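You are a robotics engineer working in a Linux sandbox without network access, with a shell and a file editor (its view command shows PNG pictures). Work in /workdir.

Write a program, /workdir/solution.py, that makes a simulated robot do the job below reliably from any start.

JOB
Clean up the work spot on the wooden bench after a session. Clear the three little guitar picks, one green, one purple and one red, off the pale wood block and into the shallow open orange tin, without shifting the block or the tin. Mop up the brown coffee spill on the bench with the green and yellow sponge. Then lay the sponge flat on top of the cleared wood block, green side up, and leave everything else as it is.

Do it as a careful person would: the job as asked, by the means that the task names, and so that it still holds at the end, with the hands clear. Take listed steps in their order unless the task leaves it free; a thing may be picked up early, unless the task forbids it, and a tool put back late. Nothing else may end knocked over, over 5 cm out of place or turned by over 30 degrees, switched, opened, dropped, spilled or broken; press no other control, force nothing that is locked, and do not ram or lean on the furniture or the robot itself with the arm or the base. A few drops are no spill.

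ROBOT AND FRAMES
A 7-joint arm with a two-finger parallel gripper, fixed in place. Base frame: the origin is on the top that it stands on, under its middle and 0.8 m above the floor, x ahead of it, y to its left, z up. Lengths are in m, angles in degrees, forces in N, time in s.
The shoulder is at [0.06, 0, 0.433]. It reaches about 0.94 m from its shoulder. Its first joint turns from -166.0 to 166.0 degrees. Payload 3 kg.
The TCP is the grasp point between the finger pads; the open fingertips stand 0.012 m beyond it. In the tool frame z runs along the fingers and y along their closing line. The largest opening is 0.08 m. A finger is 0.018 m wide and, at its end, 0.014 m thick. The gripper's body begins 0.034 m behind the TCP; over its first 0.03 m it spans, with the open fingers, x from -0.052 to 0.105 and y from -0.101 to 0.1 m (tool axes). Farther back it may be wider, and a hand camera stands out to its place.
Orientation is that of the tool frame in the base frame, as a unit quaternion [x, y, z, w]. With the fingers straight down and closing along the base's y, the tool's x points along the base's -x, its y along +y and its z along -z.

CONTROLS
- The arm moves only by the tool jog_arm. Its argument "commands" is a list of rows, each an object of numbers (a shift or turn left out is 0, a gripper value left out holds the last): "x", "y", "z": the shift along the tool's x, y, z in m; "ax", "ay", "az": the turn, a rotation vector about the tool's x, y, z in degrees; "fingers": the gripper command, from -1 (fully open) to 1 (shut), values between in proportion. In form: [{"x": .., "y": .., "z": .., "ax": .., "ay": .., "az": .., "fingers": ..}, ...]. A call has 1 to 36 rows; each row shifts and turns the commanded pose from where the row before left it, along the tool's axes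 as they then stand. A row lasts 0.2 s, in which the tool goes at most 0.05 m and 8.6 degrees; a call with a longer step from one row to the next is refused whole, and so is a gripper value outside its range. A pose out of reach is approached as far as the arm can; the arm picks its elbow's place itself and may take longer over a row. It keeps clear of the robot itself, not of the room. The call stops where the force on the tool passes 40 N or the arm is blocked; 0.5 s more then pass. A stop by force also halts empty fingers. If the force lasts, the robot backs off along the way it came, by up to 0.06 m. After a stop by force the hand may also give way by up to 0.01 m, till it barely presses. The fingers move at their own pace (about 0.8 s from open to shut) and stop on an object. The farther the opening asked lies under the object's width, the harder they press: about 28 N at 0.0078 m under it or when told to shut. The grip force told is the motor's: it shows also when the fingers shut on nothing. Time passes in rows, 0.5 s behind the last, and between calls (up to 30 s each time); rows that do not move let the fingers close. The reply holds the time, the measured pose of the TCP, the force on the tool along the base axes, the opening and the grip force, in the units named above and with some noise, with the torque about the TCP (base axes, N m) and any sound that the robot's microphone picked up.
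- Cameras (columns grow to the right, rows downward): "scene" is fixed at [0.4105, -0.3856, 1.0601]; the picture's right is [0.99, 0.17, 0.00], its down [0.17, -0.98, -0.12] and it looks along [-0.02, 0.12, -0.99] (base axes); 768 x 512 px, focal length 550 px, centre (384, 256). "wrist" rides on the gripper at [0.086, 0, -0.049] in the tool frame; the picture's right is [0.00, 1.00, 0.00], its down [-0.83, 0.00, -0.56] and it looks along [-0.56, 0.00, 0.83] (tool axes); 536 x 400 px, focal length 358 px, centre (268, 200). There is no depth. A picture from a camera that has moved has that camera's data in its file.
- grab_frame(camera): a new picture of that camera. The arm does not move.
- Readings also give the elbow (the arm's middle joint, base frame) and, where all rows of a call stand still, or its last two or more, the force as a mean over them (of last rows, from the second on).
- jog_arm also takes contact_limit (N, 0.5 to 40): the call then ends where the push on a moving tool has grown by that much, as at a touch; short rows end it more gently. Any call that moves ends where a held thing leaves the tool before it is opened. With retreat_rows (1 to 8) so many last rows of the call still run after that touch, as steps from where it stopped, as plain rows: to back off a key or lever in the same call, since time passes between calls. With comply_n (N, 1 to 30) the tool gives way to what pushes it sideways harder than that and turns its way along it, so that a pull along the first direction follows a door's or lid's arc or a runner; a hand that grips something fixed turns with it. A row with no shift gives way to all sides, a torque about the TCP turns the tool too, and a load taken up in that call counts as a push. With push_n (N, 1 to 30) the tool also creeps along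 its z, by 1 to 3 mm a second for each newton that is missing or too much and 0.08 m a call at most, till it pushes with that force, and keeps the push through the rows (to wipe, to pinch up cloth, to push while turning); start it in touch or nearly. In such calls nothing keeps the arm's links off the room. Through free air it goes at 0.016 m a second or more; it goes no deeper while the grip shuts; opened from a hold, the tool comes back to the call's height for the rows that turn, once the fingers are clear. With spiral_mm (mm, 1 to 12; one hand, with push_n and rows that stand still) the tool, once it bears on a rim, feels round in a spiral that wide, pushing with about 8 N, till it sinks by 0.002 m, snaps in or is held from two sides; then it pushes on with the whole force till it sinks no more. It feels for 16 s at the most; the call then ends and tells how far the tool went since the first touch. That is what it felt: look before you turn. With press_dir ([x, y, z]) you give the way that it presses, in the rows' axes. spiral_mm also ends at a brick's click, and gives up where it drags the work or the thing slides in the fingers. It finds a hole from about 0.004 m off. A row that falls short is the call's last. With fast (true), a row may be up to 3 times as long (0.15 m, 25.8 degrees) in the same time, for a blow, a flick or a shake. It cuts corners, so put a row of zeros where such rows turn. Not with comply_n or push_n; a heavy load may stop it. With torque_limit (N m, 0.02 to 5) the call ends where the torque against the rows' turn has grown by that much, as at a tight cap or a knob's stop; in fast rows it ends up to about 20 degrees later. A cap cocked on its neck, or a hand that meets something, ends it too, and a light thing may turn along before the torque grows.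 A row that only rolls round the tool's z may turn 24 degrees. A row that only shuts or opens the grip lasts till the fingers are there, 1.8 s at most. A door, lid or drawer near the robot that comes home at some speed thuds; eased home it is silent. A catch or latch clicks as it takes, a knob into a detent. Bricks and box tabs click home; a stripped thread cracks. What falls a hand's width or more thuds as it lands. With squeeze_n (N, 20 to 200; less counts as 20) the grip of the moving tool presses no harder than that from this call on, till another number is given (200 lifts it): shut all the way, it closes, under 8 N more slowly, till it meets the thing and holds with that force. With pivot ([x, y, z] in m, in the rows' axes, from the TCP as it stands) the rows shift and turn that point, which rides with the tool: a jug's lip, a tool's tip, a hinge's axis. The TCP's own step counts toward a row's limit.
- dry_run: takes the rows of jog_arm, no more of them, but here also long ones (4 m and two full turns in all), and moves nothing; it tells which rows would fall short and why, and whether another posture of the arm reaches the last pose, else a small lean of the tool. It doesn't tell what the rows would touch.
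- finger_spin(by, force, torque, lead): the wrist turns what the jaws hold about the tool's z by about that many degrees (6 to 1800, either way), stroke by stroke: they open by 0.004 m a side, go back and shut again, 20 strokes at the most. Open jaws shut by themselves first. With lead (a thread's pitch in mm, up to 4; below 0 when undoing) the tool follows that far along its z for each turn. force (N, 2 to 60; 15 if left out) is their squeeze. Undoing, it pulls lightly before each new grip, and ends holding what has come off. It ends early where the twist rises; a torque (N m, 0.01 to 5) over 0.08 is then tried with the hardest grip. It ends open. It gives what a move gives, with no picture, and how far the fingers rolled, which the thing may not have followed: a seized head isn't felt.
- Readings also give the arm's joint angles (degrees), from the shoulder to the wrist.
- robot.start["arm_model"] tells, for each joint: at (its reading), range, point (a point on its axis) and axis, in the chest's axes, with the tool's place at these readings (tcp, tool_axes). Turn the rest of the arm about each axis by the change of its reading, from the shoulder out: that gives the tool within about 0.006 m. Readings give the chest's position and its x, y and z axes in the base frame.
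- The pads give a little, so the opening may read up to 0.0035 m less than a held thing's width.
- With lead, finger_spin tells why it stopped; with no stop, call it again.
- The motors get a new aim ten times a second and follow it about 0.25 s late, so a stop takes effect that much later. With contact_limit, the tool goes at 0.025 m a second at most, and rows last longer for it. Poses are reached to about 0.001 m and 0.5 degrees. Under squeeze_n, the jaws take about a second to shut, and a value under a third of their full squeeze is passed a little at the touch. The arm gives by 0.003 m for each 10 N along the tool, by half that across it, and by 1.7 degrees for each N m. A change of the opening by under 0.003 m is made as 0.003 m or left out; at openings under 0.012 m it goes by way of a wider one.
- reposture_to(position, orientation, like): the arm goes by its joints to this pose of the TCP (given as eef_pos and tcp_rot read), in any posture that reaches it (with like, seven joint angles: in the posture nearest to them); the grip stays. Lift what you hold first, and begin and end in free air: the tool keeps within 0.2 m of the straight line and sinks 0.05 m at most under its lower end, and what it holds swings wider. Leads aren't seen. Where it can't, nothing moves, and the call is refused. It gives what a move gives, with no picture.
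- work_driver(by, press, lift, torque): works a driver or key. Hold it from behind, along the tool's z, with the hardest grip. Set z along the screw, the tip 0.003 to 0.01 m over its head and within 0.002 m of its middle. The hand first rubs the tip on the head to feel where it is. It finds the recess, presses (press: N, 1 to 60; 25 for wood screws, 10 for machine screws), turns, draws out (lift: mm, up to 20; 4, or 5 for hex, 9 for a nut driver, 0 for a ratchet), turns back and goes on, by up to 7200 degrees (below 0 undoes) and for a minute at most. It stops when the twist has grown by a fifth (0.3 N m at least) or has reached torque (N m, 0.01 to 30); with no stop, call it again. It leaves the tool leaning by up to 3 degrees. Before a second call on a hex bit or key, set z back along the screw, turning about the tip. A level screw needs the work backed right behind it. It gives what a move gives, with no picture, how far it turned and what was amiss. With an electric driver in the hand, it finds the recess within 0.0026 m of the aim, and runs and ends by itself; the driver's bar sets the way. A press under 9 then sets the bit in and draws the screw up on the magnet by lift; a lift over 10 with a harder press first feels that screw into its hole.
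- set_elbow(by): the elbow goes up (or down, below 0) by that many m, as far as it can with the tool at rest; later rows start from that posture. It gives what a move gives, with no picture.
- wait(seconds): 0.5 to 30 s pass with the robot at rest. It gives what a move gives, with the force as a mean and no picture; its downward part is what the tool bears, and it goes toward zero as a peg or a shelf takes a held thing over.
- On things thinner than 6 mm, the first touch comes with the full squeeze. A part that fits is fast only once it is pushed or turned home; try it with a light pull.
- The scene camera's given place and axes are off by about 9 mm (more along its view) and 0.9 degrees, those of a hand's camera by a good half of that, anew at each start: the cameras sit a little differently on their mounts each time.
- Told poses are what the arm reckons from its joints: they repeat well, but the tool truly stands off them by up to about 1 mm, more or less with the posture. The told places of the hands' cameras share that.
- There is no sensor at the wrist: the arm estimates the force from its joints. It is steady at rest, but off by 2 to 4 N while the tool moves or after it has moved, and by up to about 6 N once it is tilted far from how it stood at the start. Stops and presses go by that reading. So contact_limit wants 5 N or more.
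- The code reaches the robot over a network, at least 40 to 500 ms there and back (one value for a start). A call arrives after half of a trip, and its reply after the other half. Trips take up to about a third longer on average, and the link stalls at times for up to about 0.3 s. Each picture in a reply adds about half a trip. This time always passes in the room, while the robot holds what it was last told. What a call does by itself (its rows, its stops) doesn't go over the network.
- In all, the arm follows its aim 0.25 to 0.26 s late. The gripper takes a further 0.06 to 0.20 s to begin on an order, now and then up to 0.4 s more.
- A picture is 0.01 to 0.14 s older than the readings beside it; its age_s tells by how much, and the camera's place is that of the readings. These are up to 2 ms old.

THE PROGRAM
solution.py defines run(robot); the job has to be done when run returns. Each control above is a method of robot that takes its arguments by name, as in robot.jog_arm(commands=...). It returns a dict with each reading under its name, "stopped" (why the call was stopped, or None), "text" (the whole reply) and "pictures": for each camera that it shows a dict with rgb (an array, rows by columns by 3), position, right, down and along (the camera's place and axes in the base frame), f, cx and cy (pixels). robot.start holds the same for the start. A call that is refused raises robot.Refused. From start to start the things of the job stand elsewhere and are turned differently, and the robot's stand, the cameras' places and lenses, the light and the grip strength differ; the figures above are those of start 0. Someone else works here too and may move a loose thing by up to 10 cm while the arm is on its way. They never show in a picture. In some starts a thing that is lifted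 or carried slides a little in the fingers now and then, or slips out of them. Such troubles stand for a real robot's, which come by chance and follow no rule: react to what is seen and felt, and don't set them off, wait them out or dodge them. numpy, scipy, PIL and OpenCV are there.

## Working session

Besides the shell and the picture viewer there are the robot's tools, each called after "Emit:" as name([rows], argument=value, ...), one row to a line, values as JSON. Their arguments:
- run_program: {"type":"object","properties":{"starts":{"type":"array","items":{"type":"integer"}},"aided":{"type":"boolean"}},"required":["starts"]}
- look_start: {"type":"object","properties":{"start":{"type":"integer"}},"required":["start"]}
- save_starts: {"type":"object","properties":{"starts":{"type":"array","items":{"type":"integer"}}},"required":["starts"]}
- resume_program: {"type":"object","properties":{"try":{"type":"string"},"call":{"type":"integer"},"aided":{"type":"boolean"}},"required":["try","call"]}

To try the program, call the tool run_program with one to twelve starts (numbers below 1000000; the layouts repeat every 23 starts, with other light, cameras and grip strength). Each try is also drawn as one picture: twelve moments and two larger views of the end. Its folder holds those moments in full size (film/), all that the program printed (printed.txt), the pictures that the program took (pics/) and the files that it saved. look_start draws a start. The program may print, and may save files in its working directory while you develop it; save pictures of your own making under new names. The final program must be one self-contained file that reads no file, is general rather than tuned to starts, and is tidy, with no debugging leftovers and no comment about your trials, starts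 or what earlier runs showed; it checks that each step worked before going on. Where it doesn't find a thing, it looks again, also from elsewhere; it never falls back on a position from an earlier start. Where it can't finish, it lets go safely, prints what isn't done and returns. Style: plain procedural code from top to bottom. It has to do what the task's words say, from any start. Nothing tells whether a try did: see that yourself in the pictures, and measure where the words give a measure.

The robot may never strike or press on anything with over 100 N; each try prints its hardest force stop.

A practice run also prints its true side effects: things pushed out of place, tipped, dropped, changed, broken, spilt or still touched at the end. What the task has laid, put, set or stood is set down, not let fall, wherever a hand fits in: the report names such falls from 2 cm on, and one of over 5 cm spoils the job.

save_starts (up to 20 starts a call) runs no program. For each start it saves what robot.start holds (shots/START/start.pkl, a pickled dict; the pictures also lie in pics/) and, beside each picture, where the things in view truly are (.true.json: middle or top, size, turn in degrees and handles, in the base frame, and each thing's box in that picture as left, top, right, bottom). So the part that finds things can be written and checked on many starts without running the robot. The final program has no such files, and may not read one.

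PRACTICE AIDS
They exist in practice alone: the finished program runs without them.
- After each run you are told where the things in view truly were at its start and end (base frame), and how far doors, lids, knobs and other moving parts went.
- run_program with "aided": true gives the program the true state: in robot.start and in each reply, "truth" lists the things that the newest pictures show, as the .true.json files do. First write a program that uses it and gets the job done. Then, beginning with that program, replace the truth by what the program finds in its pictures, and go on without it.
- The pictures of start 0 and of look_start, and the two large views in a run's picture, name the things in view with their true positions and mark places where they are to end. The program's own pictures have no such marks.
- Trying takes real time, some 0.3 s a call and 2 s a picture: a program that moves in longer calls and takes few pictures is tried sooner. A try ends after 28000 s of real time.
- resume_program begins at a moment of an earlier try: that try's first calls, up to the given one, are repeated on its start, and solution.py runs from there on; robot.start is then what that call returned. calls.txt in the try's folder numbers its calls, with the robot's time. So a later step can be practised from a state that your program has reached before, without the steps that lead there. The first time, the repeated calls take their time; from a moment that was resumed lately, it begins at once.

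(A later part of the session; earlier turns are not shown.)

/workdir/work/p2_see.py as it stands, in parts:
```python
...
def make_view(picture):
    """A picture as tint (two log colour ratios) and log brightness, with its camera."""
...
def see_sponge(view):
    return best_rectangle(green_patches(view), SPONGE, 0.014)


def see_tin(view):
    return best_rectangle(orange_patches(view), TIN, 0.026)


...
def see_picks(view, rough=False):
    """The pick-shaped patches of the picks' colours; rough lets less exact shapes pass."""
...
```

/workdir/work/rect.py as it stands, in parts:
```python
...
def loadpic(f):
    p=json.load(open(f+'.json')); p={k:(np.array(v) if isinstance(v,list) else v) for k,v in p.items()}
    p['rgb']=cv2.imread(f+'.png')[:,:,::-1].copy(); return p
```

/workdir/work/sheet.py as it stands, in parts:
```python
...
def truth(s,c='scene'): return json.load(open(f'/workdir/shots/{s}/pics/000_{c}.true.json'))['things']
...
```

```bash
cd /workdir && cat work/p1_head.py && cat work/p2_see.py
```

```text
"""Put three guitar picks into a tin, mop up a spill and lay the sponge on the wood block.

Lengths are in m and angles in degrees, in the robot's base frame; the bench top is z = 0.
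"""
import cv2
import numpy as np
from scipy import ndimage
from scipy.optimize import least_squares
from scipy.spatial.transform import Rotation

# The things of the job: length, width, height.
BLOCK = (0.160, 0.060, 0.045)
TIN = (0.095, 0.078, 0.020)
SPONGE = (0.090, 0.060, 0.032)
TIN_FLOOR = 0.004
TIN_WALL = 0.003
PICK_THICKNESS = 0.0015
PICK_OUTLINE = 0.001 * np.array([(0, -17.45), (7.25, -9.6), (13, 4.05), (10.9, 10.05),
                                 (0, 12.55), (-10.9, 10.05), (-13, 4.05), (-7.25, -9.6)])
PICK_COLOURS = ("green", "purple", "red")
WOOD_TINT = np.array([0.21, 0.27])      # log(red / green) and log(green / blue)


# ---------------------------------------------------------------- plane geometry

def turn2(angle):
    c, s = np.cos(np.radians(angle)), np.sin(np.radians(angle))
    return np.array([[c, -s], [s, c]])


def heading(vector):
    return np.degrees(np.arctan2(vector[1], vector[0]))


def wrap(angle, period=360.0):
    return (angle + period / 2) % period - period / 2


def at_height(points, z):
    points = np.asarray(points, float)
    return np.concatenate([points[..., :2], np.full(points.shape[:-1] + (1,), z)], -1)


def in_frame(thing, points):
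    """Points in the axes of a thing, which is a dict with its middle "xy" and its "yaw"."""
    return (np.asarray(points)[..., :2] - thing["xy"]) @ turn2(thing["yaw"])


def from_frame(thing, points):
    return np.asarray(points) @ turn2(thing["yaw"]).T + thing["xy"]


def corners(thing, size, margin=0.0):
    half = np.array(size[:2]) / 2 + margin
    return from_frame(thing, np.array([(-1, -1), (1, -1), (1, 1), (-1, 1)]) * half)


def outside(thing, size, points):
    """How far points lie outside a thing's rectangle; below 0 within it."""
    return (np.abs(in_frame(thing, points)) - np.array(size[:2]) / 2).max(-1)


def grid(xs, ys):
    return np.stack(np.meshgrid(xs, ys), -1).reshape(-1, 2)


def pick_sides():
    """Outward normals of a pick's sides and their distances from its middle."""
    sides = np.roll(PICK_OUTLINE, -1, 0) - PICK_OUTLINE
    normals = np.stack([sides[:, 1], -sides[:, 0]], 1) / np.linalg.norm(sides, axis=1)[:, None]
    return normals, (normals * PICK_OUTLINE).sum(1)


def outside_pick(pick, points):
    normals, distances = pick_sides()
    return (in_frame(pick, points) @ normals.T - distances).max(-1)


def area_of(outline):
    return cv2.contourArea(np.float32(outline * 1000)) / 1e6


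def middle_of(outline):
    moments = cv2.moments(np.float32(outline * 1000))
    return np.array([moments["m10"], moments["m01"]]) / max(moments["m00"], 1e-9) / 1000


# ---------------------------------------------------------------- pictures

def make_view(picture):
    """A picture as tint (two log colour ratios) and log brightness, with its camera."""
    logs = np.log(cv2.GaussianBlur(np.float32(picture["rgb"]), (0, 0), 0.9) + 4)
    tint = np.dstack([logs[..., 0] - logs[..., 1], logs[..., 1] - logs[..., 2]])
    light = logs.mean(2)
    woody = (np.linalg.norm(tint - WOOD_TINT, axis=2) < 0.17) & (light > 3.0)
    wood = np.median(tint[woody], 0) if woody.mean() > 0.05 else WOOD_TINT
    eye = np.array(picture["position"], float)
    axes = np.array([picture["right"], picture["down"], picture["along"]], float)
    return {"tint": np.float32(tint - wood), "light": light, "shown": np.ones(light.shape, bool),
            "told": (eye, axes), "eye": eye, "axes": axes, "f": picture["f"],
            "centre": np.array([picture["cx"], picture["cy"]]) - 0.5}


def remount(view, mount):
    """The view with its camera shifted (m) and turned (rad) in the camera's own axes."""
    eye, axes = view["told"]
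    return dict(view, eye=eye + mount[:3] @ axes,
                axes=Rotation.from_rotvec(mount[3:]).as_matrix() @ axes)


def to_pixels(view, points):
    local = (np.asarray(points) - view["eye"]) @ view["axes"].T
    return view["centre"] + view["f"] * local[..., :2] / np.maximum(local[..., 2:], 1e-3)


def to_plane(view, pixels, z):
    rays = at_height((np.asarray(pixels, float) - view["centre"]) / view["f"], 1.0) @ view["axes"]
    return view["eye"][:2] + rays[..., :2] * (z - view["eye"][2]) / np.minimum(rays[..., 2:], -1e-3)


def sample(view, image, points):
    """The image's values where the points show in it; 0 for points beyond its borders."""
    pixels = np.clip(np.round(to_pixels(view, points)), -1, 9999).astype(int)
    rows, columns = image.shape[:2]
    inside = (pixels >= 0).all(-1) & (pixels < (columns, rows)).all(-1)
    values = image[np.clip(pixels[..., 1], 0, rows - 1), np.clip(pixels[..., 0], 0, columns - 1)]
    values[~inside] = 0
    return values


def top_down(view, image, frame, z, half, step):
    """The image as seen from above, on the level z around a frame; rows run along its y."""
    count = 2 * int(round(half / step)) + 1
    cells = np.float32([(0, 0), (1, 0), (1, 1), (0, 1)]) * 10 + count // 2
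    pixels = to_pixels(view, at_height(from_frame(frame, (cells - count // 2) * step), z))
    warp = cv2.getPerspectiveTransform(cells, np.float32(pixels))
    return cv2.warpPerspective(np.float32(image), warp, (count, count),
                               flags=cv2.INTER_LINEAR | cv2.WARP_INVERSE_MAP)


def patches(view, mask, z, least_area):
    """The mask's connected patches, holes filled, with their outlines on the level z."""
    mask = cv2.morphologyEx(np.uint8(mask & view["shown"]), cv2.MORPH_CLOSE, np.ones((3, 3)))
    rim = ~ndimage.binary_erosion(view["shown"], iterations=2)
    found = []
    for contour in cv2.findContours(mask, cv2.RETR_EXTERNAL, cv2.CHAIN_APPROX_NONE)[0]:
        outline = to_plane(view, contour[:, 0], z)
        if len(contour) < 8 or area_of(outline) < least_area:
            continue
        inside = cv2.drawContours(np.zeros_like(mask), [contour], 0, 1, -1) > 0
        middle, sides, yaw = cv2.minAreaRect(np.float32(outline * 1000))
        found.append({"xy": np.array(middle) / 1000, "yaw": yaw + 90 * (sides[1] > sides[0]),
                      "sides": np.sort(sides)[::-1] / 1000, "area": area_of(outline),
                      "outline": outline, "cut": bool((inside & rim).any()),
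                      "tint": np.median(view["tint"][inside & (mask > 0)], 0)})
    return found


# ---------------------------------------------------------------- finding things

def best_rectangle(found, size, swell):
    """The patch that is most like a full rectangle of this size, if any is."""
    def misfit(patch):
        excess = patch["sides"] - size[:2]
        empty = 1 - patch["area"] / np.prod(patch["sides"])
        return max(np.max(-excess) / 0.011, np.max(excess) / swell, empty / 0.2)
    best = min(found, key=misfit, default=None)
    return best if best is not None and misfit(best) < 1 else None


def green_patches(view):
    red, yellow = view["tint"].transpose(2, 0, 1)
    found = patches(view, (red < -0.38) & (yellow > -0.3), SPONGE[2] - 0.003, 0.0012)
    return [patch for patch in found if patch["tint"][1] > -0.05]


def orange_patches(view):
    red, yellow = view["tint"].transpose(2, 0, 1)
    found = patches(view, (red > 0.2) & (yellow > -0.35), TIN[2] * 0.7, 0.002)
    return [patch for patch in found
            if patch["tint"][0] > 0.3 and -0.14 < patch["tint"][1] < 1.1 * patch["tint"][0]]


def see_sponge(view):
    return best_rectangle(green_patches(view), SPONGE, 0.014)


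def see_tin(view):
    return best_rectangle(orange_patches(view), TIN, 0.026)


def see_spill(view):
    """The brown, dark, puddle-sized patch with bare wood around it."""
    red, yellow = view["tint"].transpose(2, 0, 1)
    best, best_score = None, 0.0
    for patch in patches(view, (red > 0.1) & (yellow > 0.2) & (red + yellow > 0.45), 0.0, 0.0012):
        around = patch["xy"] + (patch["outline"] - patch["xy"]) * 1.3
        ring = at_height(around, 0.0)
        bare = np.mean(np.linalg.norm(sample(view, view["tint"], ring), axis=1) < 0.2)
        within = at_height(patch["xy"] + (patch["outline"] - patch["xy"]) * 0.88, 0.0)
        darker = np.median(sample(view, view["light"], ring) - sample(view, view["light"], within))
        if (patch["sides"][0] < 0.16 and patch["tint"][1] > 0.9 * patch["tint"][0] > 0.18
                and bare > 0.6 and darker > 0.3 and bare * patch["area"] > best_score):
            best, best_score = patch, bare * patch["area"]
    return best


def even_regions(view, steepness):
    """Labels of the areas of even tint, each grown up to the steepest change around it."""
    tint = cv2.GaussianBlur(view["tint"], (0, 0), 0.9)
    slope = np.sqrt(sum(cv2.Sobel(tint, cv2.CV_32F, *d, scale=1 / 8) ** 2
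                        for d in ((1, 0), (0, 1))).sum(2))
    labels, _ = ndimage.label(ndimage.binary_opening(slope < steepness, np.ones((2, 2))))
    grown = np.int32(labels)
    nearest = ndimage.distance_transform_edt(labels == 0, return_distances=False, return_indices=True)
    grown = grown[tuple(nearest)]
    means = np.stack([ndimage.mean(tint[..., c], labels, np.arange(labels.max() + 1)) for c in (0, 1)], 1)
    for _ in range(3):
        for shift in ((0, 1), (1, 0), (0, -1), (-1, 0)):
            other = np.roll(grown, shift, (0, 1))
            rows, columns = np.nonzero((other != grown) & (labels == 0))
            own, near = (np.linalg.norm(tint[rows, columns] - means[g[rows, columns]], axis=1)
                         for g in (grown, other))
            grown[rows[near < own], columns[near < own]] = other[rows[near < own], columns[near < own]]
    return grown, np.bincount(labels.ravel()), means


def pick_colour(tint):
    hue = heading(tint) % 360
    if np.linalg.norm(tint) < 0.16 or 0 < hue < 135:
        return None
    return "green" if hue < 245 else "purple" if hue < 291 else "red"


def fit_pick(view, pixels):
    """A pick's outline fitted to a region's border: its place, and its height by its size."""
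    level = BLOCK[2] + PICK_THICKNESS / 2
    points = to_plane(view, pixels, level)
    middle, drop = middle_of(points), view["eye"][2] - level
    flank = (middle - view["eye"][:2]) * PICK_THICKNESS / drop / 2
    normals, distances = pick_sides()

    def misses(guess):
        turned = normals @ turn2(guess[2]).T
        return ((points - middle - guess[:2] / 1000) @ turned.T - np.abs(turned @ flank)
                - distances * guess[3]).max(1) * 1000

    scale = np.sqrt(area_of(points) / area_of(PICK_OUTLINE))
    guesses = [np.array([0, 0, yaw, scale]) for yaw in range(0, 360, 10)]
    guesses.sort(key=lambda guess: np.std(misses(guess)))
    fit = min((least_squares(misses, guess, loss="cauchy", f_scale=0.3, x_scale=[1, 1, 5, 0.05],
                             max_nfev=25) for guess in guesses[:4]), key=lambda fit: fit.cost)
    scale = max(fit.x[3], 0.1)
    return {"pixel": to_pixels(view, at_height(middle + fit.x[:2] / 1000, level)), "yaw": fit.x[2],
            "z": view["eye"][2] - drop / scale, "misfit": np.mean(np.abs(fit.fun)) / scale,
            "whole": np.mean(fit.fun > -0.6 * scale)}


def see_picks(view, rough=False):
    """The pick-shaped patches of the picks' colours; rough lets less exact shapes pass."""
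    found = []
    for steepness in (0.022, 0.04, 0.07):
        labels, core_sizes, tints = even_regions(view, steepness)
        for label, box in enumerate(ndimage.find_objects(labels), 1):
            colour = pick_colour(tints[label])
            if box is None or colour is None or core_sizes[label] < 8:
                continue
            region = ndimage.binary_fill_holes(labels[box] == label)
            fine = cv2.resize(np.uint8(region), None, fx=4, fy=4, interpolation=cv2.INTER_NEAREST)
            border = max(cv2.findContours(fine, cv2.RETR_EXTERNAL, cv2.CHAIN_APPROX_NONE)[0], key=len)
            pixels = (border[::max(1, len(border) // 120), 0] - 1.5) / 4 + (box[1].start, box[0].start)
            points = to_plane(view, pixels, BLOCK[2] / 2)
            sides = cv2.minAreaRect(np.float32(points * 1000))[1]
            if not (0.00022 < area_of(points) < 0.0016 and max(sides) < 1.6 * min(sides)):
                continue
            pick = fit_pick(view, pixels)
            if pick["misfit"] < (1.6 if rough else 0.75):
                found.append(dict(pick, colour=colour, tint=tints[label]))
    picks = []
    for pick in sorted(found, key=lambda pick: pick["misfit"]):
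        pick["xy"] = to_plane(view, pick["pixel"], BLOCK[2])
        if all(np.linalg.norm(pick["xy"] - other["xy"]) > 0.008 for other in picks):
            picks.append(pick)
    return picks


def edge_scores(view, frame, size, half, step):
    """For each place around the frame: how well the picture shows a box's edges there."""
    length, width, height = size
    stack = np.dstack([view["tint"] * 1.5, view["light"], ndimage.binary_erosion(view["shown"], iterations=3)])
    stack = np.float32(stack)
    spots = np.arange(-int(round(half / step)), int(round(half / step)) + 1) * step
    eye = in_frame(frame, view["eye"])
    total = 0.0
    for z in (height - 0.001, 0.0):
        image = top_down(view, stack, frame, z, half, step)
        valid = cv2.erode(np.float32(image[..., 3] > 0.99), np.ones((3, 3)))
        for axis, reach, side in ((0, length / 2, width), (1, width / 2, length)):
            slope = cv2.Sobel(image[..., :3], cv2.CV_32F, 1 - axis, axis, scale=0.002 / 8 / step)
            slope = np.clip(slope, -0.15, 0.15) * valid[..., None]
            parts = int(np.ceil(side / 0.06))
            span = (side - 0.008) / parts / step
            window = (1, int(span) | 1) if axis == 0 else (int(span) | 1, 1)
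            line = np.tanh(np.linalg.norm(cv2.blur(slope, window), axis=2) / 0.06)
            for sign in (-1, 1):
                facing = sign * (eye[axis] - spots) > reach if z == 0 else np.ones(len(spots))
                for part in range(parts):
                    shift = np.array([sign * reach / step, (part - (parts - 1) / 2) * span])
                    shift = shift if axis == 0 else shift[::-1]
                    moved = cv2.warpAffine(line, np.float32([[1, 0, -shift[0]], [0, 1, -shift[1]]]),
                                           line.shape)
                    total = total + moved * (facing[None, :] if axis == 0 else facing[:, None])
    return total, spots


def fit_box(views, guess, size, reach, turn, allowed=None):
    """The pose within reach and turn of the guess at which the views best show the box's edges."""
    best = dict(guess)
    for step, yaw_step in ((0.002, 3.0), (0.001, 1.0)):
        start, best = best, dict(best, score=-1.0)
        for yaw in start["yaw"] + np.arange(-turn, turn + 0.1, yaw_step):
            frame = {"xy": start["xy"], "yaw": yaw}
            results = [edge_scores(view, frame, size, reach + size[0] / 2 + 0.008, step) for view in views]
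            scores = (sum(result[0] for result in results) / len(views)).ravel()
            places = from_frame(frame, grid(results[0][1], results[0][1]))
            near = np.flatnonzero(np.linalg.norm(places - start["xy"], axis=1) <= reach)
            if allowed is not None:
                near = near[allowed(places[near], yaw)]
            if len(near) and scores[near].max() > best["score"]:
                index = near[np.argmax(scores[near])]
                best = {"xy": places[index], "yaw": yaw, "score": float(scores[index])}
        reach, turn = 0.004, 2.0
    return best
```

```bash
cd /workdir && cat work/lib0.py && cat work/sheet.py work/rect.py work/mont.py work/t_scene.py && cat solution.py && ls runs runs/006_start0 runs/006_start0/pics && nproc
```

```text
import numpy as np, time
from scipy.spatial.transform import Rotation as Rot
S={}
def upd(r,tag=''):
    S['r']=r; S['p']=np.array(r['eef_pos']); S['R']=Rot.from_quat(r['tcp_rot']).as_matrix()
    if tag!='go' or r['stopped']: print(tag,'t',r['time'],'p',r['eef_pos'],'F',r['force'],'op',r['opening'],'gf',r['gripper_force'],(r['stopped'] or '')[:50])
    return r
def down(yaw):
    c,s=np.cos(np.radians(yaw)),np.sin(np.radians(yaw))
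    return np.array([[c,s,0],[s,-c,0],[0,0,-1.]])
def fing(w): return float(np.clip(1-2*w/0.08,-1,1))
def rows(p0,R0,p1,R1,step=0.045,ang=8):
    rv=Rot.from_matrix(R0.T@R1).as_rotvec()
    n=max(1,int(np.ceil(np.linalg.norm(p1-p0)/step)),int(np.ceil(np.degrees(np.linalg.norm(rv))/ang)))
    out=[]
    for i in range(n):
        R=R0@Rot.from_rotvec(rv*i/n).as_matrix(); d=R.T@(p1-p0)/n; a=np.degrees(rv/n)
        out.append(dict(x=d[0],y=d[1],z=d[2],ax=a[0],ay=a[1],az=a[2]))
    return [{k:float(v) for k,v in r.items()} for r in out]
def go(robot,p,R=None,w=None,step=0.045,tag='go',**kw):
    R=S['R'] if R is None else R
    rs=rows(S['p'],S['R'],np.array(p,float),R,step)
    if w is not None: rs[0]['fingers']=fing(w)
    for i in range(0,len(rs),36): r=upd(robot.jog_arm(commands=rs[i:i+36],**kw),tag)
    return r
def grip(robot,w,**kw): return upd(robot.jog_arm(commands=[{'fingers':fing(w)}],**kw),'grip')
def things(r,n): return [t for t in r['truth'] if t['name']==n]
import pickle, numpy as np, cv2, sys, json
def load(s): return pickle.load(open(f'/workdir/shots/{s}/start.pkl','rb'))
def truth(s,c='scene'): return json.load(open(f'/workdir/shots/{s}/pics/000_{c}.true.json'))['things']
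if __name__=='__main__':
    for k in range(4):
        ims=[]
        for s in range(k*6,k*6+6):
            im=load(s)['pictures']['scene']['rgb'][:,:,::-1].copy()
            cv2.putText(im,str(s),(5,25),0,0.9,(0,255,255),2)
            ims.append(im)
        cv2.imwrite(f'/workdir/work/sheet{k}.png',np.vstack([np.hstack(ims[i:i+2]) for i in (0,2,4)]))
from sheet import *
def rect(p,z,x0,x1,y0,y1,res):
    xs=np.arange(x0,x1,res); ys=np.arange(y1,y0,-res)
    X,Y=np.meshgrid(xs,ys); P=np.stack([X,Y,np.full_like(X,z)],-1)-p['position']
    d=P@p['along']; u=p['cx']+p['f']*(P@p['right'])/d; v=p['cy']+p['f']*(P@p['down'])/d
    return cv2.remap(p['rgb'],(u-.5).astype('f4'),(v-.5).astype('f4'),cv2.INTER_LINEAR)
if __name__=='__main__':
    ims=[]
    for s in [1,4,6,9,10,11,14,18,19,21,3,15]:
        im=rect(load(s)['pictures']['scene'],0.1,-0.3,0.4,-0.35,0.35,0.002)[:,:,::-1]
        im=np.clip((im/255.)**0.6*255,0,255).astype('u1').copy()
        for g in np.arange(-0.3,0.4,0.1):
            a=int(round((g+.3)/.002)); cv2.line(im,(a,0),(a,350),(0,255,0) if abs(g)>1e-6 else (0,0,255),1)
            a=int(round((.35-g)/.002)); cv2.line(im,(0,a),(350,a),(0,255,0) if abs(g)>1e-6 else (0,0,255),1)
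        cv2.putText(im,str(s),(5,25),0,0.9,(0,255,255),2); ims.append(im[:350,:350])
    cv2.imwrite('/workdir/work/o.png',np.vstack([np.hstack(ims[i:i+4]) for i in (0,4,8)]))
def loadpic(f):
    p=json.load(open(f+'.json')); p={k:(np.array(v) if isinstance(v,list) else v) for k,v in p.items()}
    p['rgb']=cv2.imread(f+'.png')[:,:,::-1].copy(); return p
import sys,cv2,numpy as np,glob,os
def mont(files,out,cols=3,gamma=0.6,scale=1):
    ims=[]
    for f in files:
        im=cv2.imread(f); im=(255*(im/255.)**gamma).astype('u1')
        im=cv2.resize(im,None,fx=scale,fy=scale,interpolation=cv2.INTER_AREA if scale<1 else cv2.INTER_CUBIC)
        cv2.putText(im,os.path.basename(f)[:-4],(5,18),0,0.55,(0,255,255),1); ims.append(im)
    h=max(i.shape[0] for i in ims); w=max(i.shape[1] for i in ims)
    ims=[cv2.copyMakeBorder(i,0,h-i.shape[0],0,w-i.shape[1],0) for i in ims]
    while len(ims)%cols: ims.append(ims[0]*0)
    cv2.imwrite(out,np.vstack([np.hstack(ims[i:i+cols]) for i in range(0,len(ims),cols)]))
if __name__=='__main__':
    d=sys.argv[1]; cols=int(sys.argv[2]); sc=float(sys.argv[3])
    fs=[]
    for n in sys.argv[4:]: fs+=sorted(glob.glob(f'{d}/{n}*.png'))
    mont(fs,'/workdir/work/o.png',cols,scale=sc)
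import time
exec(open('p1_head.py').read()+open('p2_see.py').read())
from sheet import load,truth
for s in range(40):
    v=make_view(load(s)['pictures']['scene']); T=truth(s if s<23 else s-23)
    def err(n,o):
        t=[t for t in T if t['name']==n]
        return 'NONE' if o is None else '%3.0f'%(1000*np.linalg.norm(o['xy']-t[0]['centre'][:2])) if t else str(o['xy'].round(2))
    t0=time.time(); P=see_picks(v,True); dt=time.time()-t0
    tp=np.array([t['centre'][:2] for t in T if t['name']=='guitar pick'])
    good=[p for p in P if np.linalg.norm(tp-p['xy'],axis=1).min()<0.035]; bad=[p for p in P if not any(p is g for g in good)]
    sp=see_spill(v)
    print(s,'sp',err('sponge',see_sponge(v)),'tin',err('orange pick tin',see_tin(v)),'spill',sp and '%.2f %.2f r%.2f %d %d'%(*sp['xy'],np.hypot(sp['xy'][0]-.06,sp['xy'][1]),*sp['sides']*1000),''.join(sorted(p['colour'][0] for p in good)),'bad',''.join(p['colour'][0] for p in bad),'%.1fs'%dt)
import numpy as np, json
from scipy.spatial.transform import Rotation as Rot
AX=np.array([0.06,0.0])
H={}
def axes(yaw,lean=(0,0,0)):
    c,s=np.cos(np.radians(yaw)),np.sin(np.radians(yaw))
    return Rot.from_rotvec(np.radians(lean)).as_matrix()@np.array([[c,s,0],[s,-c,0],[0,0,-1.]])
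def az(p): return np.degrees(np.arctan2(p[1]-AX[1],p[0]-AX[0]))
def rad(p): return np.hypot(*(np.array(p[:2])-AX))
def rows(p,rho):
    p=np.array(p,float); p0,r0=H['p'],H['rho']
    a=np.array([az(p0),rad(p0),p0[2],r0]); b=np.array([az(p),rad(p),p[2],rho]); d=b-a
    n=max(1,int(np.ceil(np.linalg.norm([np.radians(d[0])*max(a[1],b[1]),d[1],d[2]])/0.04)),int(np.ceil(abs(d[0]+d[3])/15)))
    n=max(n,int(np.ceil(abs(d[0]+d[3])/8)))
    out=[]; P,R=p0,axes(a[0]+a[3])
    for i in range(1,n+1):
        q=a+d*i/n; P1=np.array([AX[0]+q[1]*np.cos(np.radians(q[0])),q[1]*np.sin(np.radians(q[0])),q[2]]); R1=axes(q[0]+q[3])
        out.append(dict(zip(['x','y','z','ax','ay','az'],map(float,[*(R.T@(P1-P)),*Rot.from_matrix(R.T@R1).as_rotvec(degrees=True)])))); P,R=P1,R1
    return out
def go(robot,p,rho):
    rs=rows(p,rho)
    for i in range(0,len(rs),36): r=robot.jog_arm(commands=rs[i:i+36])
    H['p']=np.array(p,float); H['rho']=rho
    R=Rot.from_quat(r['tcp_rot']).as_matrix()
    print('go',np.round(p,3),rho,'err',np.round((r['eef_pos']-H['p'])*1000,1),np.round(Rot.from_matrix(R@axes(az(p)+rho).T).as_rotvec(degrees=True),2),r['joint angles'],r['stopped'])
def view(robot,t,h,rho,tag):
    yaw=np.radians(az(t)+rho); back=(h-0.078)*0.56/0.83
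    p=[t[0]+back*np.cos(yaw),t[1]+back*np.sin(yaw),t[2]+h]
    go(robot,p,rho+az(t)-az(p)); r=robot.grab_frame(camera='wrist'); print('PIC',tag,json.dumps(r['truth']))
def things(r,n): return [t for t in r['truth'] if t['name']==n]
def run(robot):
    T=robot.start; H['p']=np.array(T['eef_pos']); H['rho']=180-az(H['p'])
    b=np.array(things(T,'wood block')[0]['centre']); b[2]=0.046
    s=np.array(things(T,'sponge')[0]['centre']); s[2]=0.032
    go(robot,[b[0],b[1],0.28],180)
    view(robot,b,0.15,180,'block'); view(robot,b,0.11,95,'block'); view(robot,b,0.11,270,'block');  view(robot,b,0.07,225,'block')
    r=robot.grab_frame(camera='scene'); print('PIC scene',json.dumps(r['truth']))
    go(robot,[b[0],b[1],0.18],225)
    tin=things(T,'orange pick tin')+things(r,'orange pick tin')
    if tin:
        t=np.array(tin[0]['centre']); t[2]=0.02
        view(robot,t,0.14,270 if rad(t)<0.35 else 180,'tin')
    if rad(s)>0.72: s[:2]=AX+(s[:2]-AX)*0.70/rad(s)
    view(robot,s,0.14,270 if rad(s)<0.35 else 180,'sponge')
    r=robot.grab_frame(camera='scene'); print('PIC scene',json.dumps(r['truth']))
    s=np.array(things(T,'sponge')[0]['centre']); s[2]=0.022
    r=robot.dry_run(commands=rows(s,180)); print({k:v for k,v in r.items() if k not in('truth','text')}, r['text'])
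runs:
003_start8
004_start8
005_start8
006_start0
006_start1
006_start10
006_start12
006_start14
006_start16
006_start18
006_start19
006_start22
006_start5

runs/006_start0:
calls.txt
film
film.png
pics
printed.txt
solution.py

runs/006_start0/pics:
000_scene.json
000_scene.png
000_wrist.json
000_wrist.png
003_wrist.json
003_wrist.png
006_wrist.json
006_wrist.png
009_wrist.json
009_wrist.png
011_wrist.json
011_wrist.png
012_scene.json
012_scene.png
015_wrist.json
015_wrist.png
018_wrist.json
018_wrist.png
019_scene.json
019_scene.png
2
```

```bash
cd /workdir && python3 work/mont.py runs/006_start0/pics 3 0.8 000_w 003 006 009 011 015 018 && head -c 2500 runs/006_start0/printed.txt && cat runs/006_start0/pics/003_wrist.json
```

```text
go [ 0.465 -0.242  0.28 ] 180 err [0.2 0.  1. ] [-0.08  0.14 -0.1 ] [-45.7, 1.3, 14.8, 142.2, -0.9, 36.7, 0.8] None
go [ 0.423 -0.217  0.196] 180.0 err [0.7 0.4 0.6] [-0.08  0.14  0.01] [-44.7, 8.1, 12.9, 151.7, -5.3, 20.6, 3.8] None
PIC block [{"name": "guitar pick", "centre": [0.433, -0.195, 0.046], "size": [0.026, 0.03, 0.002], "yaw": -140.0, "tilt": 0, "foot_top_z": [0.045, 0.047]}, {"name": "orange pick tin", "centre": [0.309, -0.17, 0.01], "size": [0.078, 0.095, 0.02], "yaw": 140.0, "tilt": 0, "foot_top_z": [0.0, 0.02]}, {"name": "guitar pick", "centre": [0.463, -0.244, 0.046], "size": [0.026, 0.03, 0.002], "yaw": -45.0, "tilt": 0, "foot_top_z": [0.045, 0.047]}, {"name": "guitar pick", "centre": [0.499, -0.279, 0.046], "size": [0.026, 0.03, 0.002], "yaw": -45.0, "tilt": 0, "foot_top_z": [0.045, 0.047]}, {"name": "sponge", "centre": [0.66, -0.528, 0.016], "corners": [[0.678, -0.477, 0.003], [0.606, -0.531, 0.017], [0.642, -0.579, 0.003], [0.714, -0.525, 0.003]], "top_z": 0.032}, {"name": "wood block", "centre": [0.465, -0.242, 0.023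], "size": [0.16, 0.06, 0.045], "yaw": -45.0, "tilt": 0, "foot_top_z": [0.0, 0.045]}, {"name": "backup drive copy key", "centre": [0.599, -0.129, 0.053], "handles": [[0.599, -0.129, 0.056]], "moves": "slides", "axis": [0.0, 0.0, -1.0], "now": -0.0, "shut_open": [0.0, 0.002]}, {"name": "backup drive erase key", "centre": [0.648, -0.179, 0.053], "handles": [[0.648, -0.179, 0.056]], "moves": "slides", "axis": [0.0, 0.0, -1.0], "now": -0.0, "shut_open": [0.0, 0.002]}, {"name": "rechargeable cell", "centre": [0.319, -0.053, 0.006], "size": [0.013, 0.05, 0.013], "yaw": -45.0, "tilt": 0, "foot_top_z": [0.0, 0.013]}, {"name": "egg shaker", "centre": [0.613, -0.362, 0.02], "size": [0.042, 0.056, 0.039], "yaw": -15.0, "tilt": 0, "foot_top_z": [0.0, 0.039]}, {"name": "rechargeable cell", "centre": [0.293, -0.028, 0.006], "size": [0.013, 0.05, 0.013], "yaw": -45.0, "tilt": 0, "foot_top_z": [0.0, 0.013]}, {"name": "backup drive", "centre": [0.665, -0.113, 0.025], "size": [0.13, 0.17, 0.05], "yaw": -45.0, "tilt": 0, "foot_top_z": [0.0, 0.05]}, {"name": "rechargeable cell", "centre": [0.268, -0.002, 0.006], "size": [0.013, 0.05, 0.013], "yaw": -45.0, "tilt": 0, "foot_top_z": [0.0, 0.013]}, {"name": "rechargeable cell", "centre": [0.242, 0.023, 0.006], "size": [0.013, 0.05, 0.013], "yaw": -45.0, "tilt": 0, "foot_top_z": [0.0, 0.013]}, {"name": "metronome tempo weight", "centre": [0.751, -0.352, 0.14], "handles": [[0.75, -0.353, 0.14]], "mo{"position": [0.3499, -0.173, 0.2461], "right": [0.5097, 0.8603, -0.0006], "down": [0.7122, -0.4216, 0.5613], "along": [0.4827, -0.2865, -0.8276], "f": 358.1, "cx": 268.0, "cy": 200.0, "age_s": 0.042}
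```

View /workdir/work/o.png

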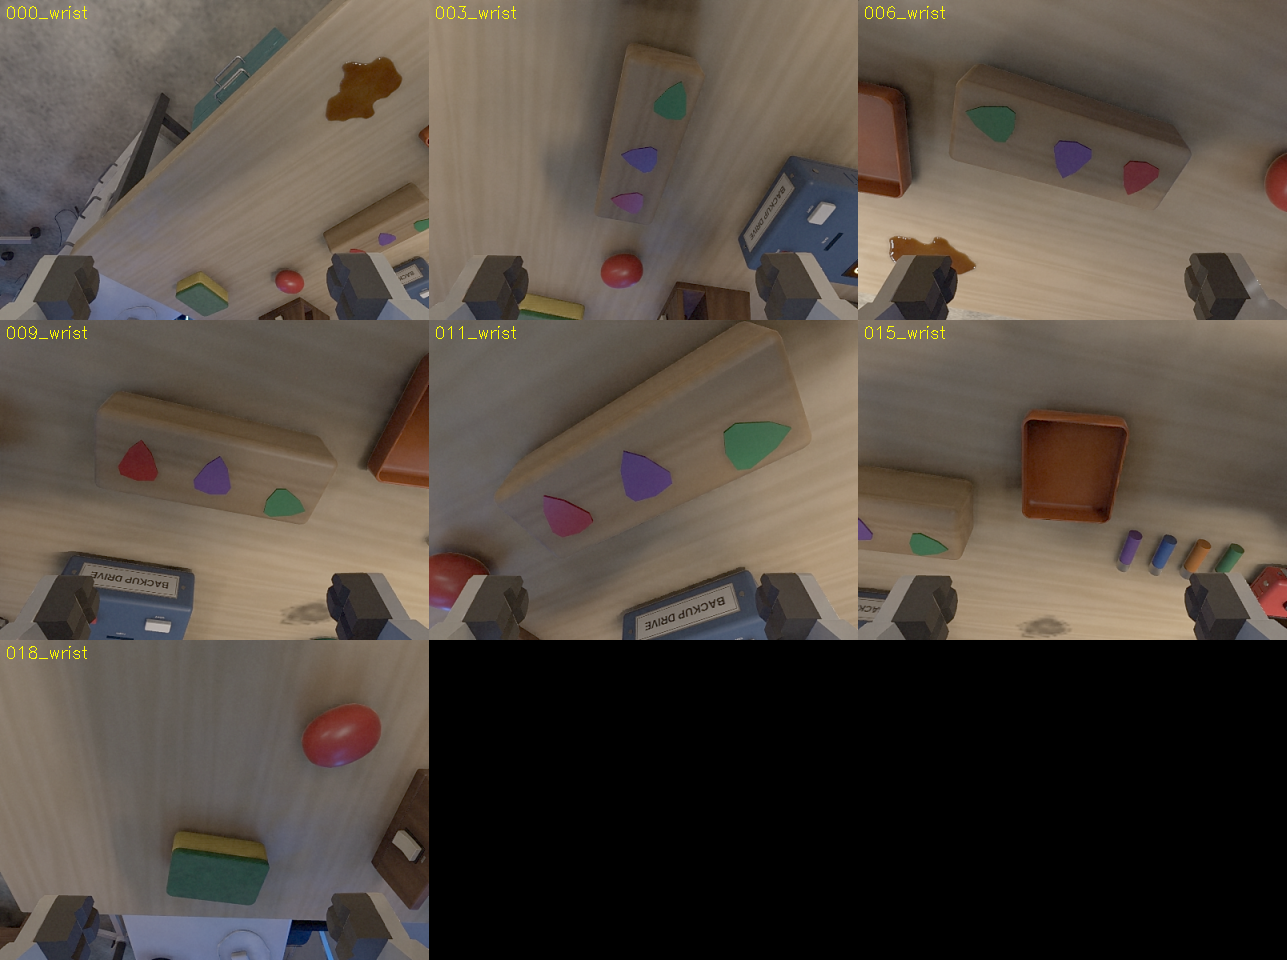

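View /workdir/start0/pics/000_scene.png

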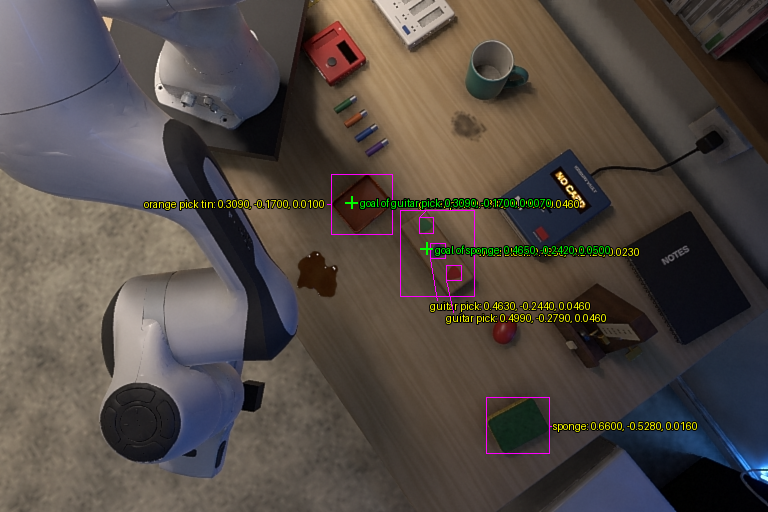

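```bash
cd /workdir/work && cat > data6.py <<'E'
import json,glob,numpy as np
from rect import loadpic
from sheet import truth
RUNS=[0,1,5,10,12,14,16,18,19,22]
def data(s):
    d=f'/workdir/runs/006_start{s}'
    fs=sorted(f[:-4] for f in glob.glob(d+'/pics/*.png') if not f.split('/')[-1].startswith('000'))
    L=[l.split(' ',2) for l in open(d+'/printed.txt') if l.startswith('PIC')]
    return [(l[1],loadpic(f),json.loads(l[2]),f) for f,l in zip(fs,L)]
E
cat > t_wrist.py <<'E'
import time
exec(open('p1_head.py').read()+open('p2_see.py').read())
from data6 import *
for s in RUNS:
    D=data(s); T=truth(s)
    for tag,p,t,f in D:
        if tag=='scene': continue
        v=make_view(p)
        tp=np.array([x['centre'][:2] for x in t if x['name']=='guitar pick'])
        if tag=='block':
            t0=time.time(); P=see_picks(v); dt=time.time()-t0
            print(s,f[-9:-6],len(tp),' | '.join('%s e%.1f z%.0f m%.2f w%.2f'%(q['colour'][0],1000*np.linalg.norm(tp-q['xy'],axis=1).min(),q['z']*1000,q['misfit'],q['whole']) for q in P),'%.1fs'%dt)
        else:
            o=see_tin(v) if tag=='tin' else see_sponge(v)
            n='orange pick tin' if tag=='tin' else 'sponge'
            tt=[x for x in t if x['name']==n]
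            print(s,tag,None if o is None else (np.round((o['xy']-tt[0]['centre'][:2])*1000),np.round(o['sides']*1000),o['cut']))
E
python3 t_wrist.py
```

```text
0 003 3 g e3.5 z40 m0.20 w0.99 | p e3.3 z49 m0.20 w0.99 | r e3.5 z50 m0.21 w0.98 0.6s
0 006 3 p e2.2 z46 m0.16 w1.00 | r e2.1 z42 m0.18 w0.99 | g e2.7 z43 m0.19 w1.00 0.4s
0 009 3 p e3.7 z45 m0.14 w1.00 | r e3.7 z45 m0.14 w1.00 | g e2.4 z39 m0.22 w1.00 0.5s
0 011 3 g e3.2 z44 m0.12 w1.00 | p e2.9 z46 m0.13 w1.00 | r e3.2 z46 m0.17 w1.00 0.3s
0 tin (array([ 0., -0.]), array([106.,  83.]), False)
0 sponge None
1 003 3 g e3.4 z29 m0.19 w1.00 | p e4.6 z40 m0.20 w1.00 | r e7.3 z39 m0.24 w0.97 0.4s
1 006 3 p e7.9 z39 m0.15 w1.00 | r e3.3 z34 m0.17 w0.99 | g e3.7 z33 m0.18 w1.00 0.2s
1 009 3 r e7.1 z36 m0.17 w1.00 | g e7.4 z30 m0.17 w1.00 | p e1.9 z37 m0.18 w1.00 0.4s
1 011 3 p e2.0 z39 m0.13 w1.00 | g e4.6 z38 m0.14 w1.00 | r e7.2 z37 m0.15 w1.00 0.3s
1 tin (array([-2., -3.]), array([102.,  80.]), False)
1 sponge (array([-5.,  1.]), array([93., 63.]), False)
5 003 3 g e1.8 z31 m0.22 w1.00 | r e4.2 z42 m0.22 w0.98 | p e3.1 z45 m0.22 w0.96 0.5s
5 006 3 g e3.4 z36 m0.16 w1.00 | p e5.8 z41 m0.16 w1.00 | r e5.8 z37 m0.19 w0.99 0.3s
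5 009 3 r e2.2 z38 m0.16 w1.00 | p e2.7 z41 m0.18 w1.00 | g e6.3 z33 m0.22 w1.00 0.4s
5 011 3 p e1.6 z42 m0.14 w1.00 | g e4.6 z39 m0.17 w1.00 | r e3.0 z40 m0.19 w1.00 0.3s
5 tin (array([ 3., -2.]), array([104.,  81.]), False)
5 sponge (array([-2., -3.]), array([93., 64.]), False)
10 003 3 r e6.1 z48 m0.17 w1.00 | p e3.8 z51 m0.19 w0.99 | g e2.6 z37 m0.24 w0.98 | r e257.9 z-42 m0.74 w0.83 1.2s
10 006 3 g e2.0 z44 m0.16 w1.00 | r e3.2 z46 m0.17 w1.00 | p e1.1 z50 m0.18 w1.00 1.1s
10 009 3 p e6.4 z50 m0.15 w0.99 | g e5.1 z46 m0.20 w1.00 | r e7.4 z45 m0.20 w1.00 0.6s
10 011 3 r e9.0 z48 m0.13 w1.00 | p e6.9 z56 m0.13 w1.00 | g e4.8 z53 m0.15 w1.00 0.6s
10 tin (array([-1., -3.]), array([104.,  82.]), False)
10 sponge (array([ 2., -3.]), array([98., 66.]), False)
12 003 3 r e5.1 z37 m0.20 w1.00 | p e0.9 z37 m0.21 w1.00 | g e3.7 z31 m0.22 w1.00 0.7s
12 006 3 g e2.3 z37 m0.15 w1.00 | p e3.3 z40 m0.17 w1.00 | r e3.5 z39 m0.18 w1.00 0.3s
12 009 3 r e4.3 z39 m0.14 w1.00 | p e3.7 z40 m0.16 w1.00 | g e6.4 z33 m0.21 w0.97 0.3s
12 011 3 r e4.7 z41 m0.11 w1.00 | p e2.5 z44 m0.15 w1.00 | g e5.5 z38 m0.22 w1.00 0.3s
12 tin (array([0., 3.]), array([96., 86.]), False)
12 sponge (array([-2.,  2.]), array([93., 65.]), False)
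14 003 3 p e6.0 z51 m0.23 w0.99 | g e0.1 z35 m0.23 w0.99 | r e4.7 z48 m0.25 w0.97 0.4s
14 006 3 g e4.4 z42 m0.16 w1.00 | p e6.1 z47 m0.17 w1.00 | r e3.9 z43 m0.20 w1.00 0.4s
14 009 3 g e4.6 z40 m0.16 w1.00 | p e2.0 z46 m0.17 w1.00 | r e2.9 z44 m0.18 w0.99 0.5s
14 011 3 p e4.3 z48 m0.12 w1.00 | r e3.1 z46 m0.17 w1.00 | g e1.9 z44 m0.18 w1.00 0.4s
14 tin (array([-1.,  3.]), array([103.,  88.]), False)
14 sponge (array([1., 3.]), array([97., 68.]), False)
16 003 3 g e4.0 z44 m0.19 w1.00 | p e2.9 z52 m0.21 w0.99 | r e5.3 z45 m0.22 w0.98 0.5s
16 006 3 g e5.2 z44 m0.15 w1.00 | p e4.1 z47 m0.16 w1.00 | r e4.2 z45 m0.19 w1.00 0.5s
16 009 3 r e2.5 z45 m0.15 w1.00 | p e0.7 z47 m0.15 w1.00 | g e1.4 z42 m0.18 w0.99 0.4s
16 011 3 g e3.2 z48 m0.12 w1.00 | p e1.1 z49 m0.12 w1.00 | r e2.8 z49 m0.12 w1.00 0.5s
16 tin (array([-1., -1.]), array([106.,  83.]), False)
16 sponge (array([-1.,  1.]), array([99., 67.]), False)
18 003 3 p e3.6 z42 m0.19 w1.00 | g e4.3 z30 m0.22 w0.99 | r e4.3 z41 m0.24 w1.00 0.6s
18 006 3 g e4.3 z36 m0.14 w1.00 | p e1.6 z40 m0.16 w1.00 | r e3.5 z36 m0.20 w1.00 0.4s
18 009 3 r e2.3 z38 m0.15 w1.00 | p e4.3 z40 m0.17 w1.00 | g e2.1 z34 m0.19 w1.00 0.5s
18 011 3 g e3.6 z38 m0.15 w1.00 | p e4.3 z41 m0.16 w1.00 | r e3.3 z41 m0.16 w1.00 0.5s
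18 tin (array([-4., -1.]), array([100.,  88.]), False)
18 sponge (array([ 2., -0.]), array([94., 63.]), False)
19 003 3 g e16.0 z34 m0.20 w1.00 | p e13.5 z43 m0.20 w1.00 | r e12.4 z39 m0.25 w0.95 0.7s
19 006 3 g e14.7 z35 m0.18 w0.99 | p e9.5 z40 m0.20 w1.00 | r e14.7 z35 m0.23 w0.99 0.5s
19 009 3 r e9.7 z39 m0.15 w1.00 | p e15.1 z40 m0.18 w1.00 | g e11.0 z34 m0.21 w1.00 0.4s
19 011 3 p e14.6 z41 m0.14 w1.00 | g e13.9 z39 m0.14 w1.00 | r e9.8 z41 m0.15 w1.00 0.4s
19 tin (array([ 1., 12.]), array([103.,  91.]), False)
19 sponge (array([12., -2.]), array([93., 66.]), False)
22 003 3 r e2.0 z45 m0.24 w0.98 | g e5.1 z43 m0.28 w0.93 | p e5.5 z53 m0.30 w0.92 0.5s
22 006 3 r e5.6 z46 m0.20 w0.98 | p e2.0 z51 m0.20 w0.93 | g e2.4 z47 m0.24 w0.95 0.3s
22 009 3 r e1.9 z46 m0.17 w1.00 | p e5.5 z53 m0.20 w0.99 | g e4.6 z42 m0.53 w0.84 0.3s
22 011 3 r e1.5 z51 m0.11 w1.00 | p e5.7 z53 m0.22 w0.98 | g e5.2 z48 m0.34 w0.89 0.4s
22 tin (array([1., 2.]), array([109.,  90.]), False)
22 sponge None
```

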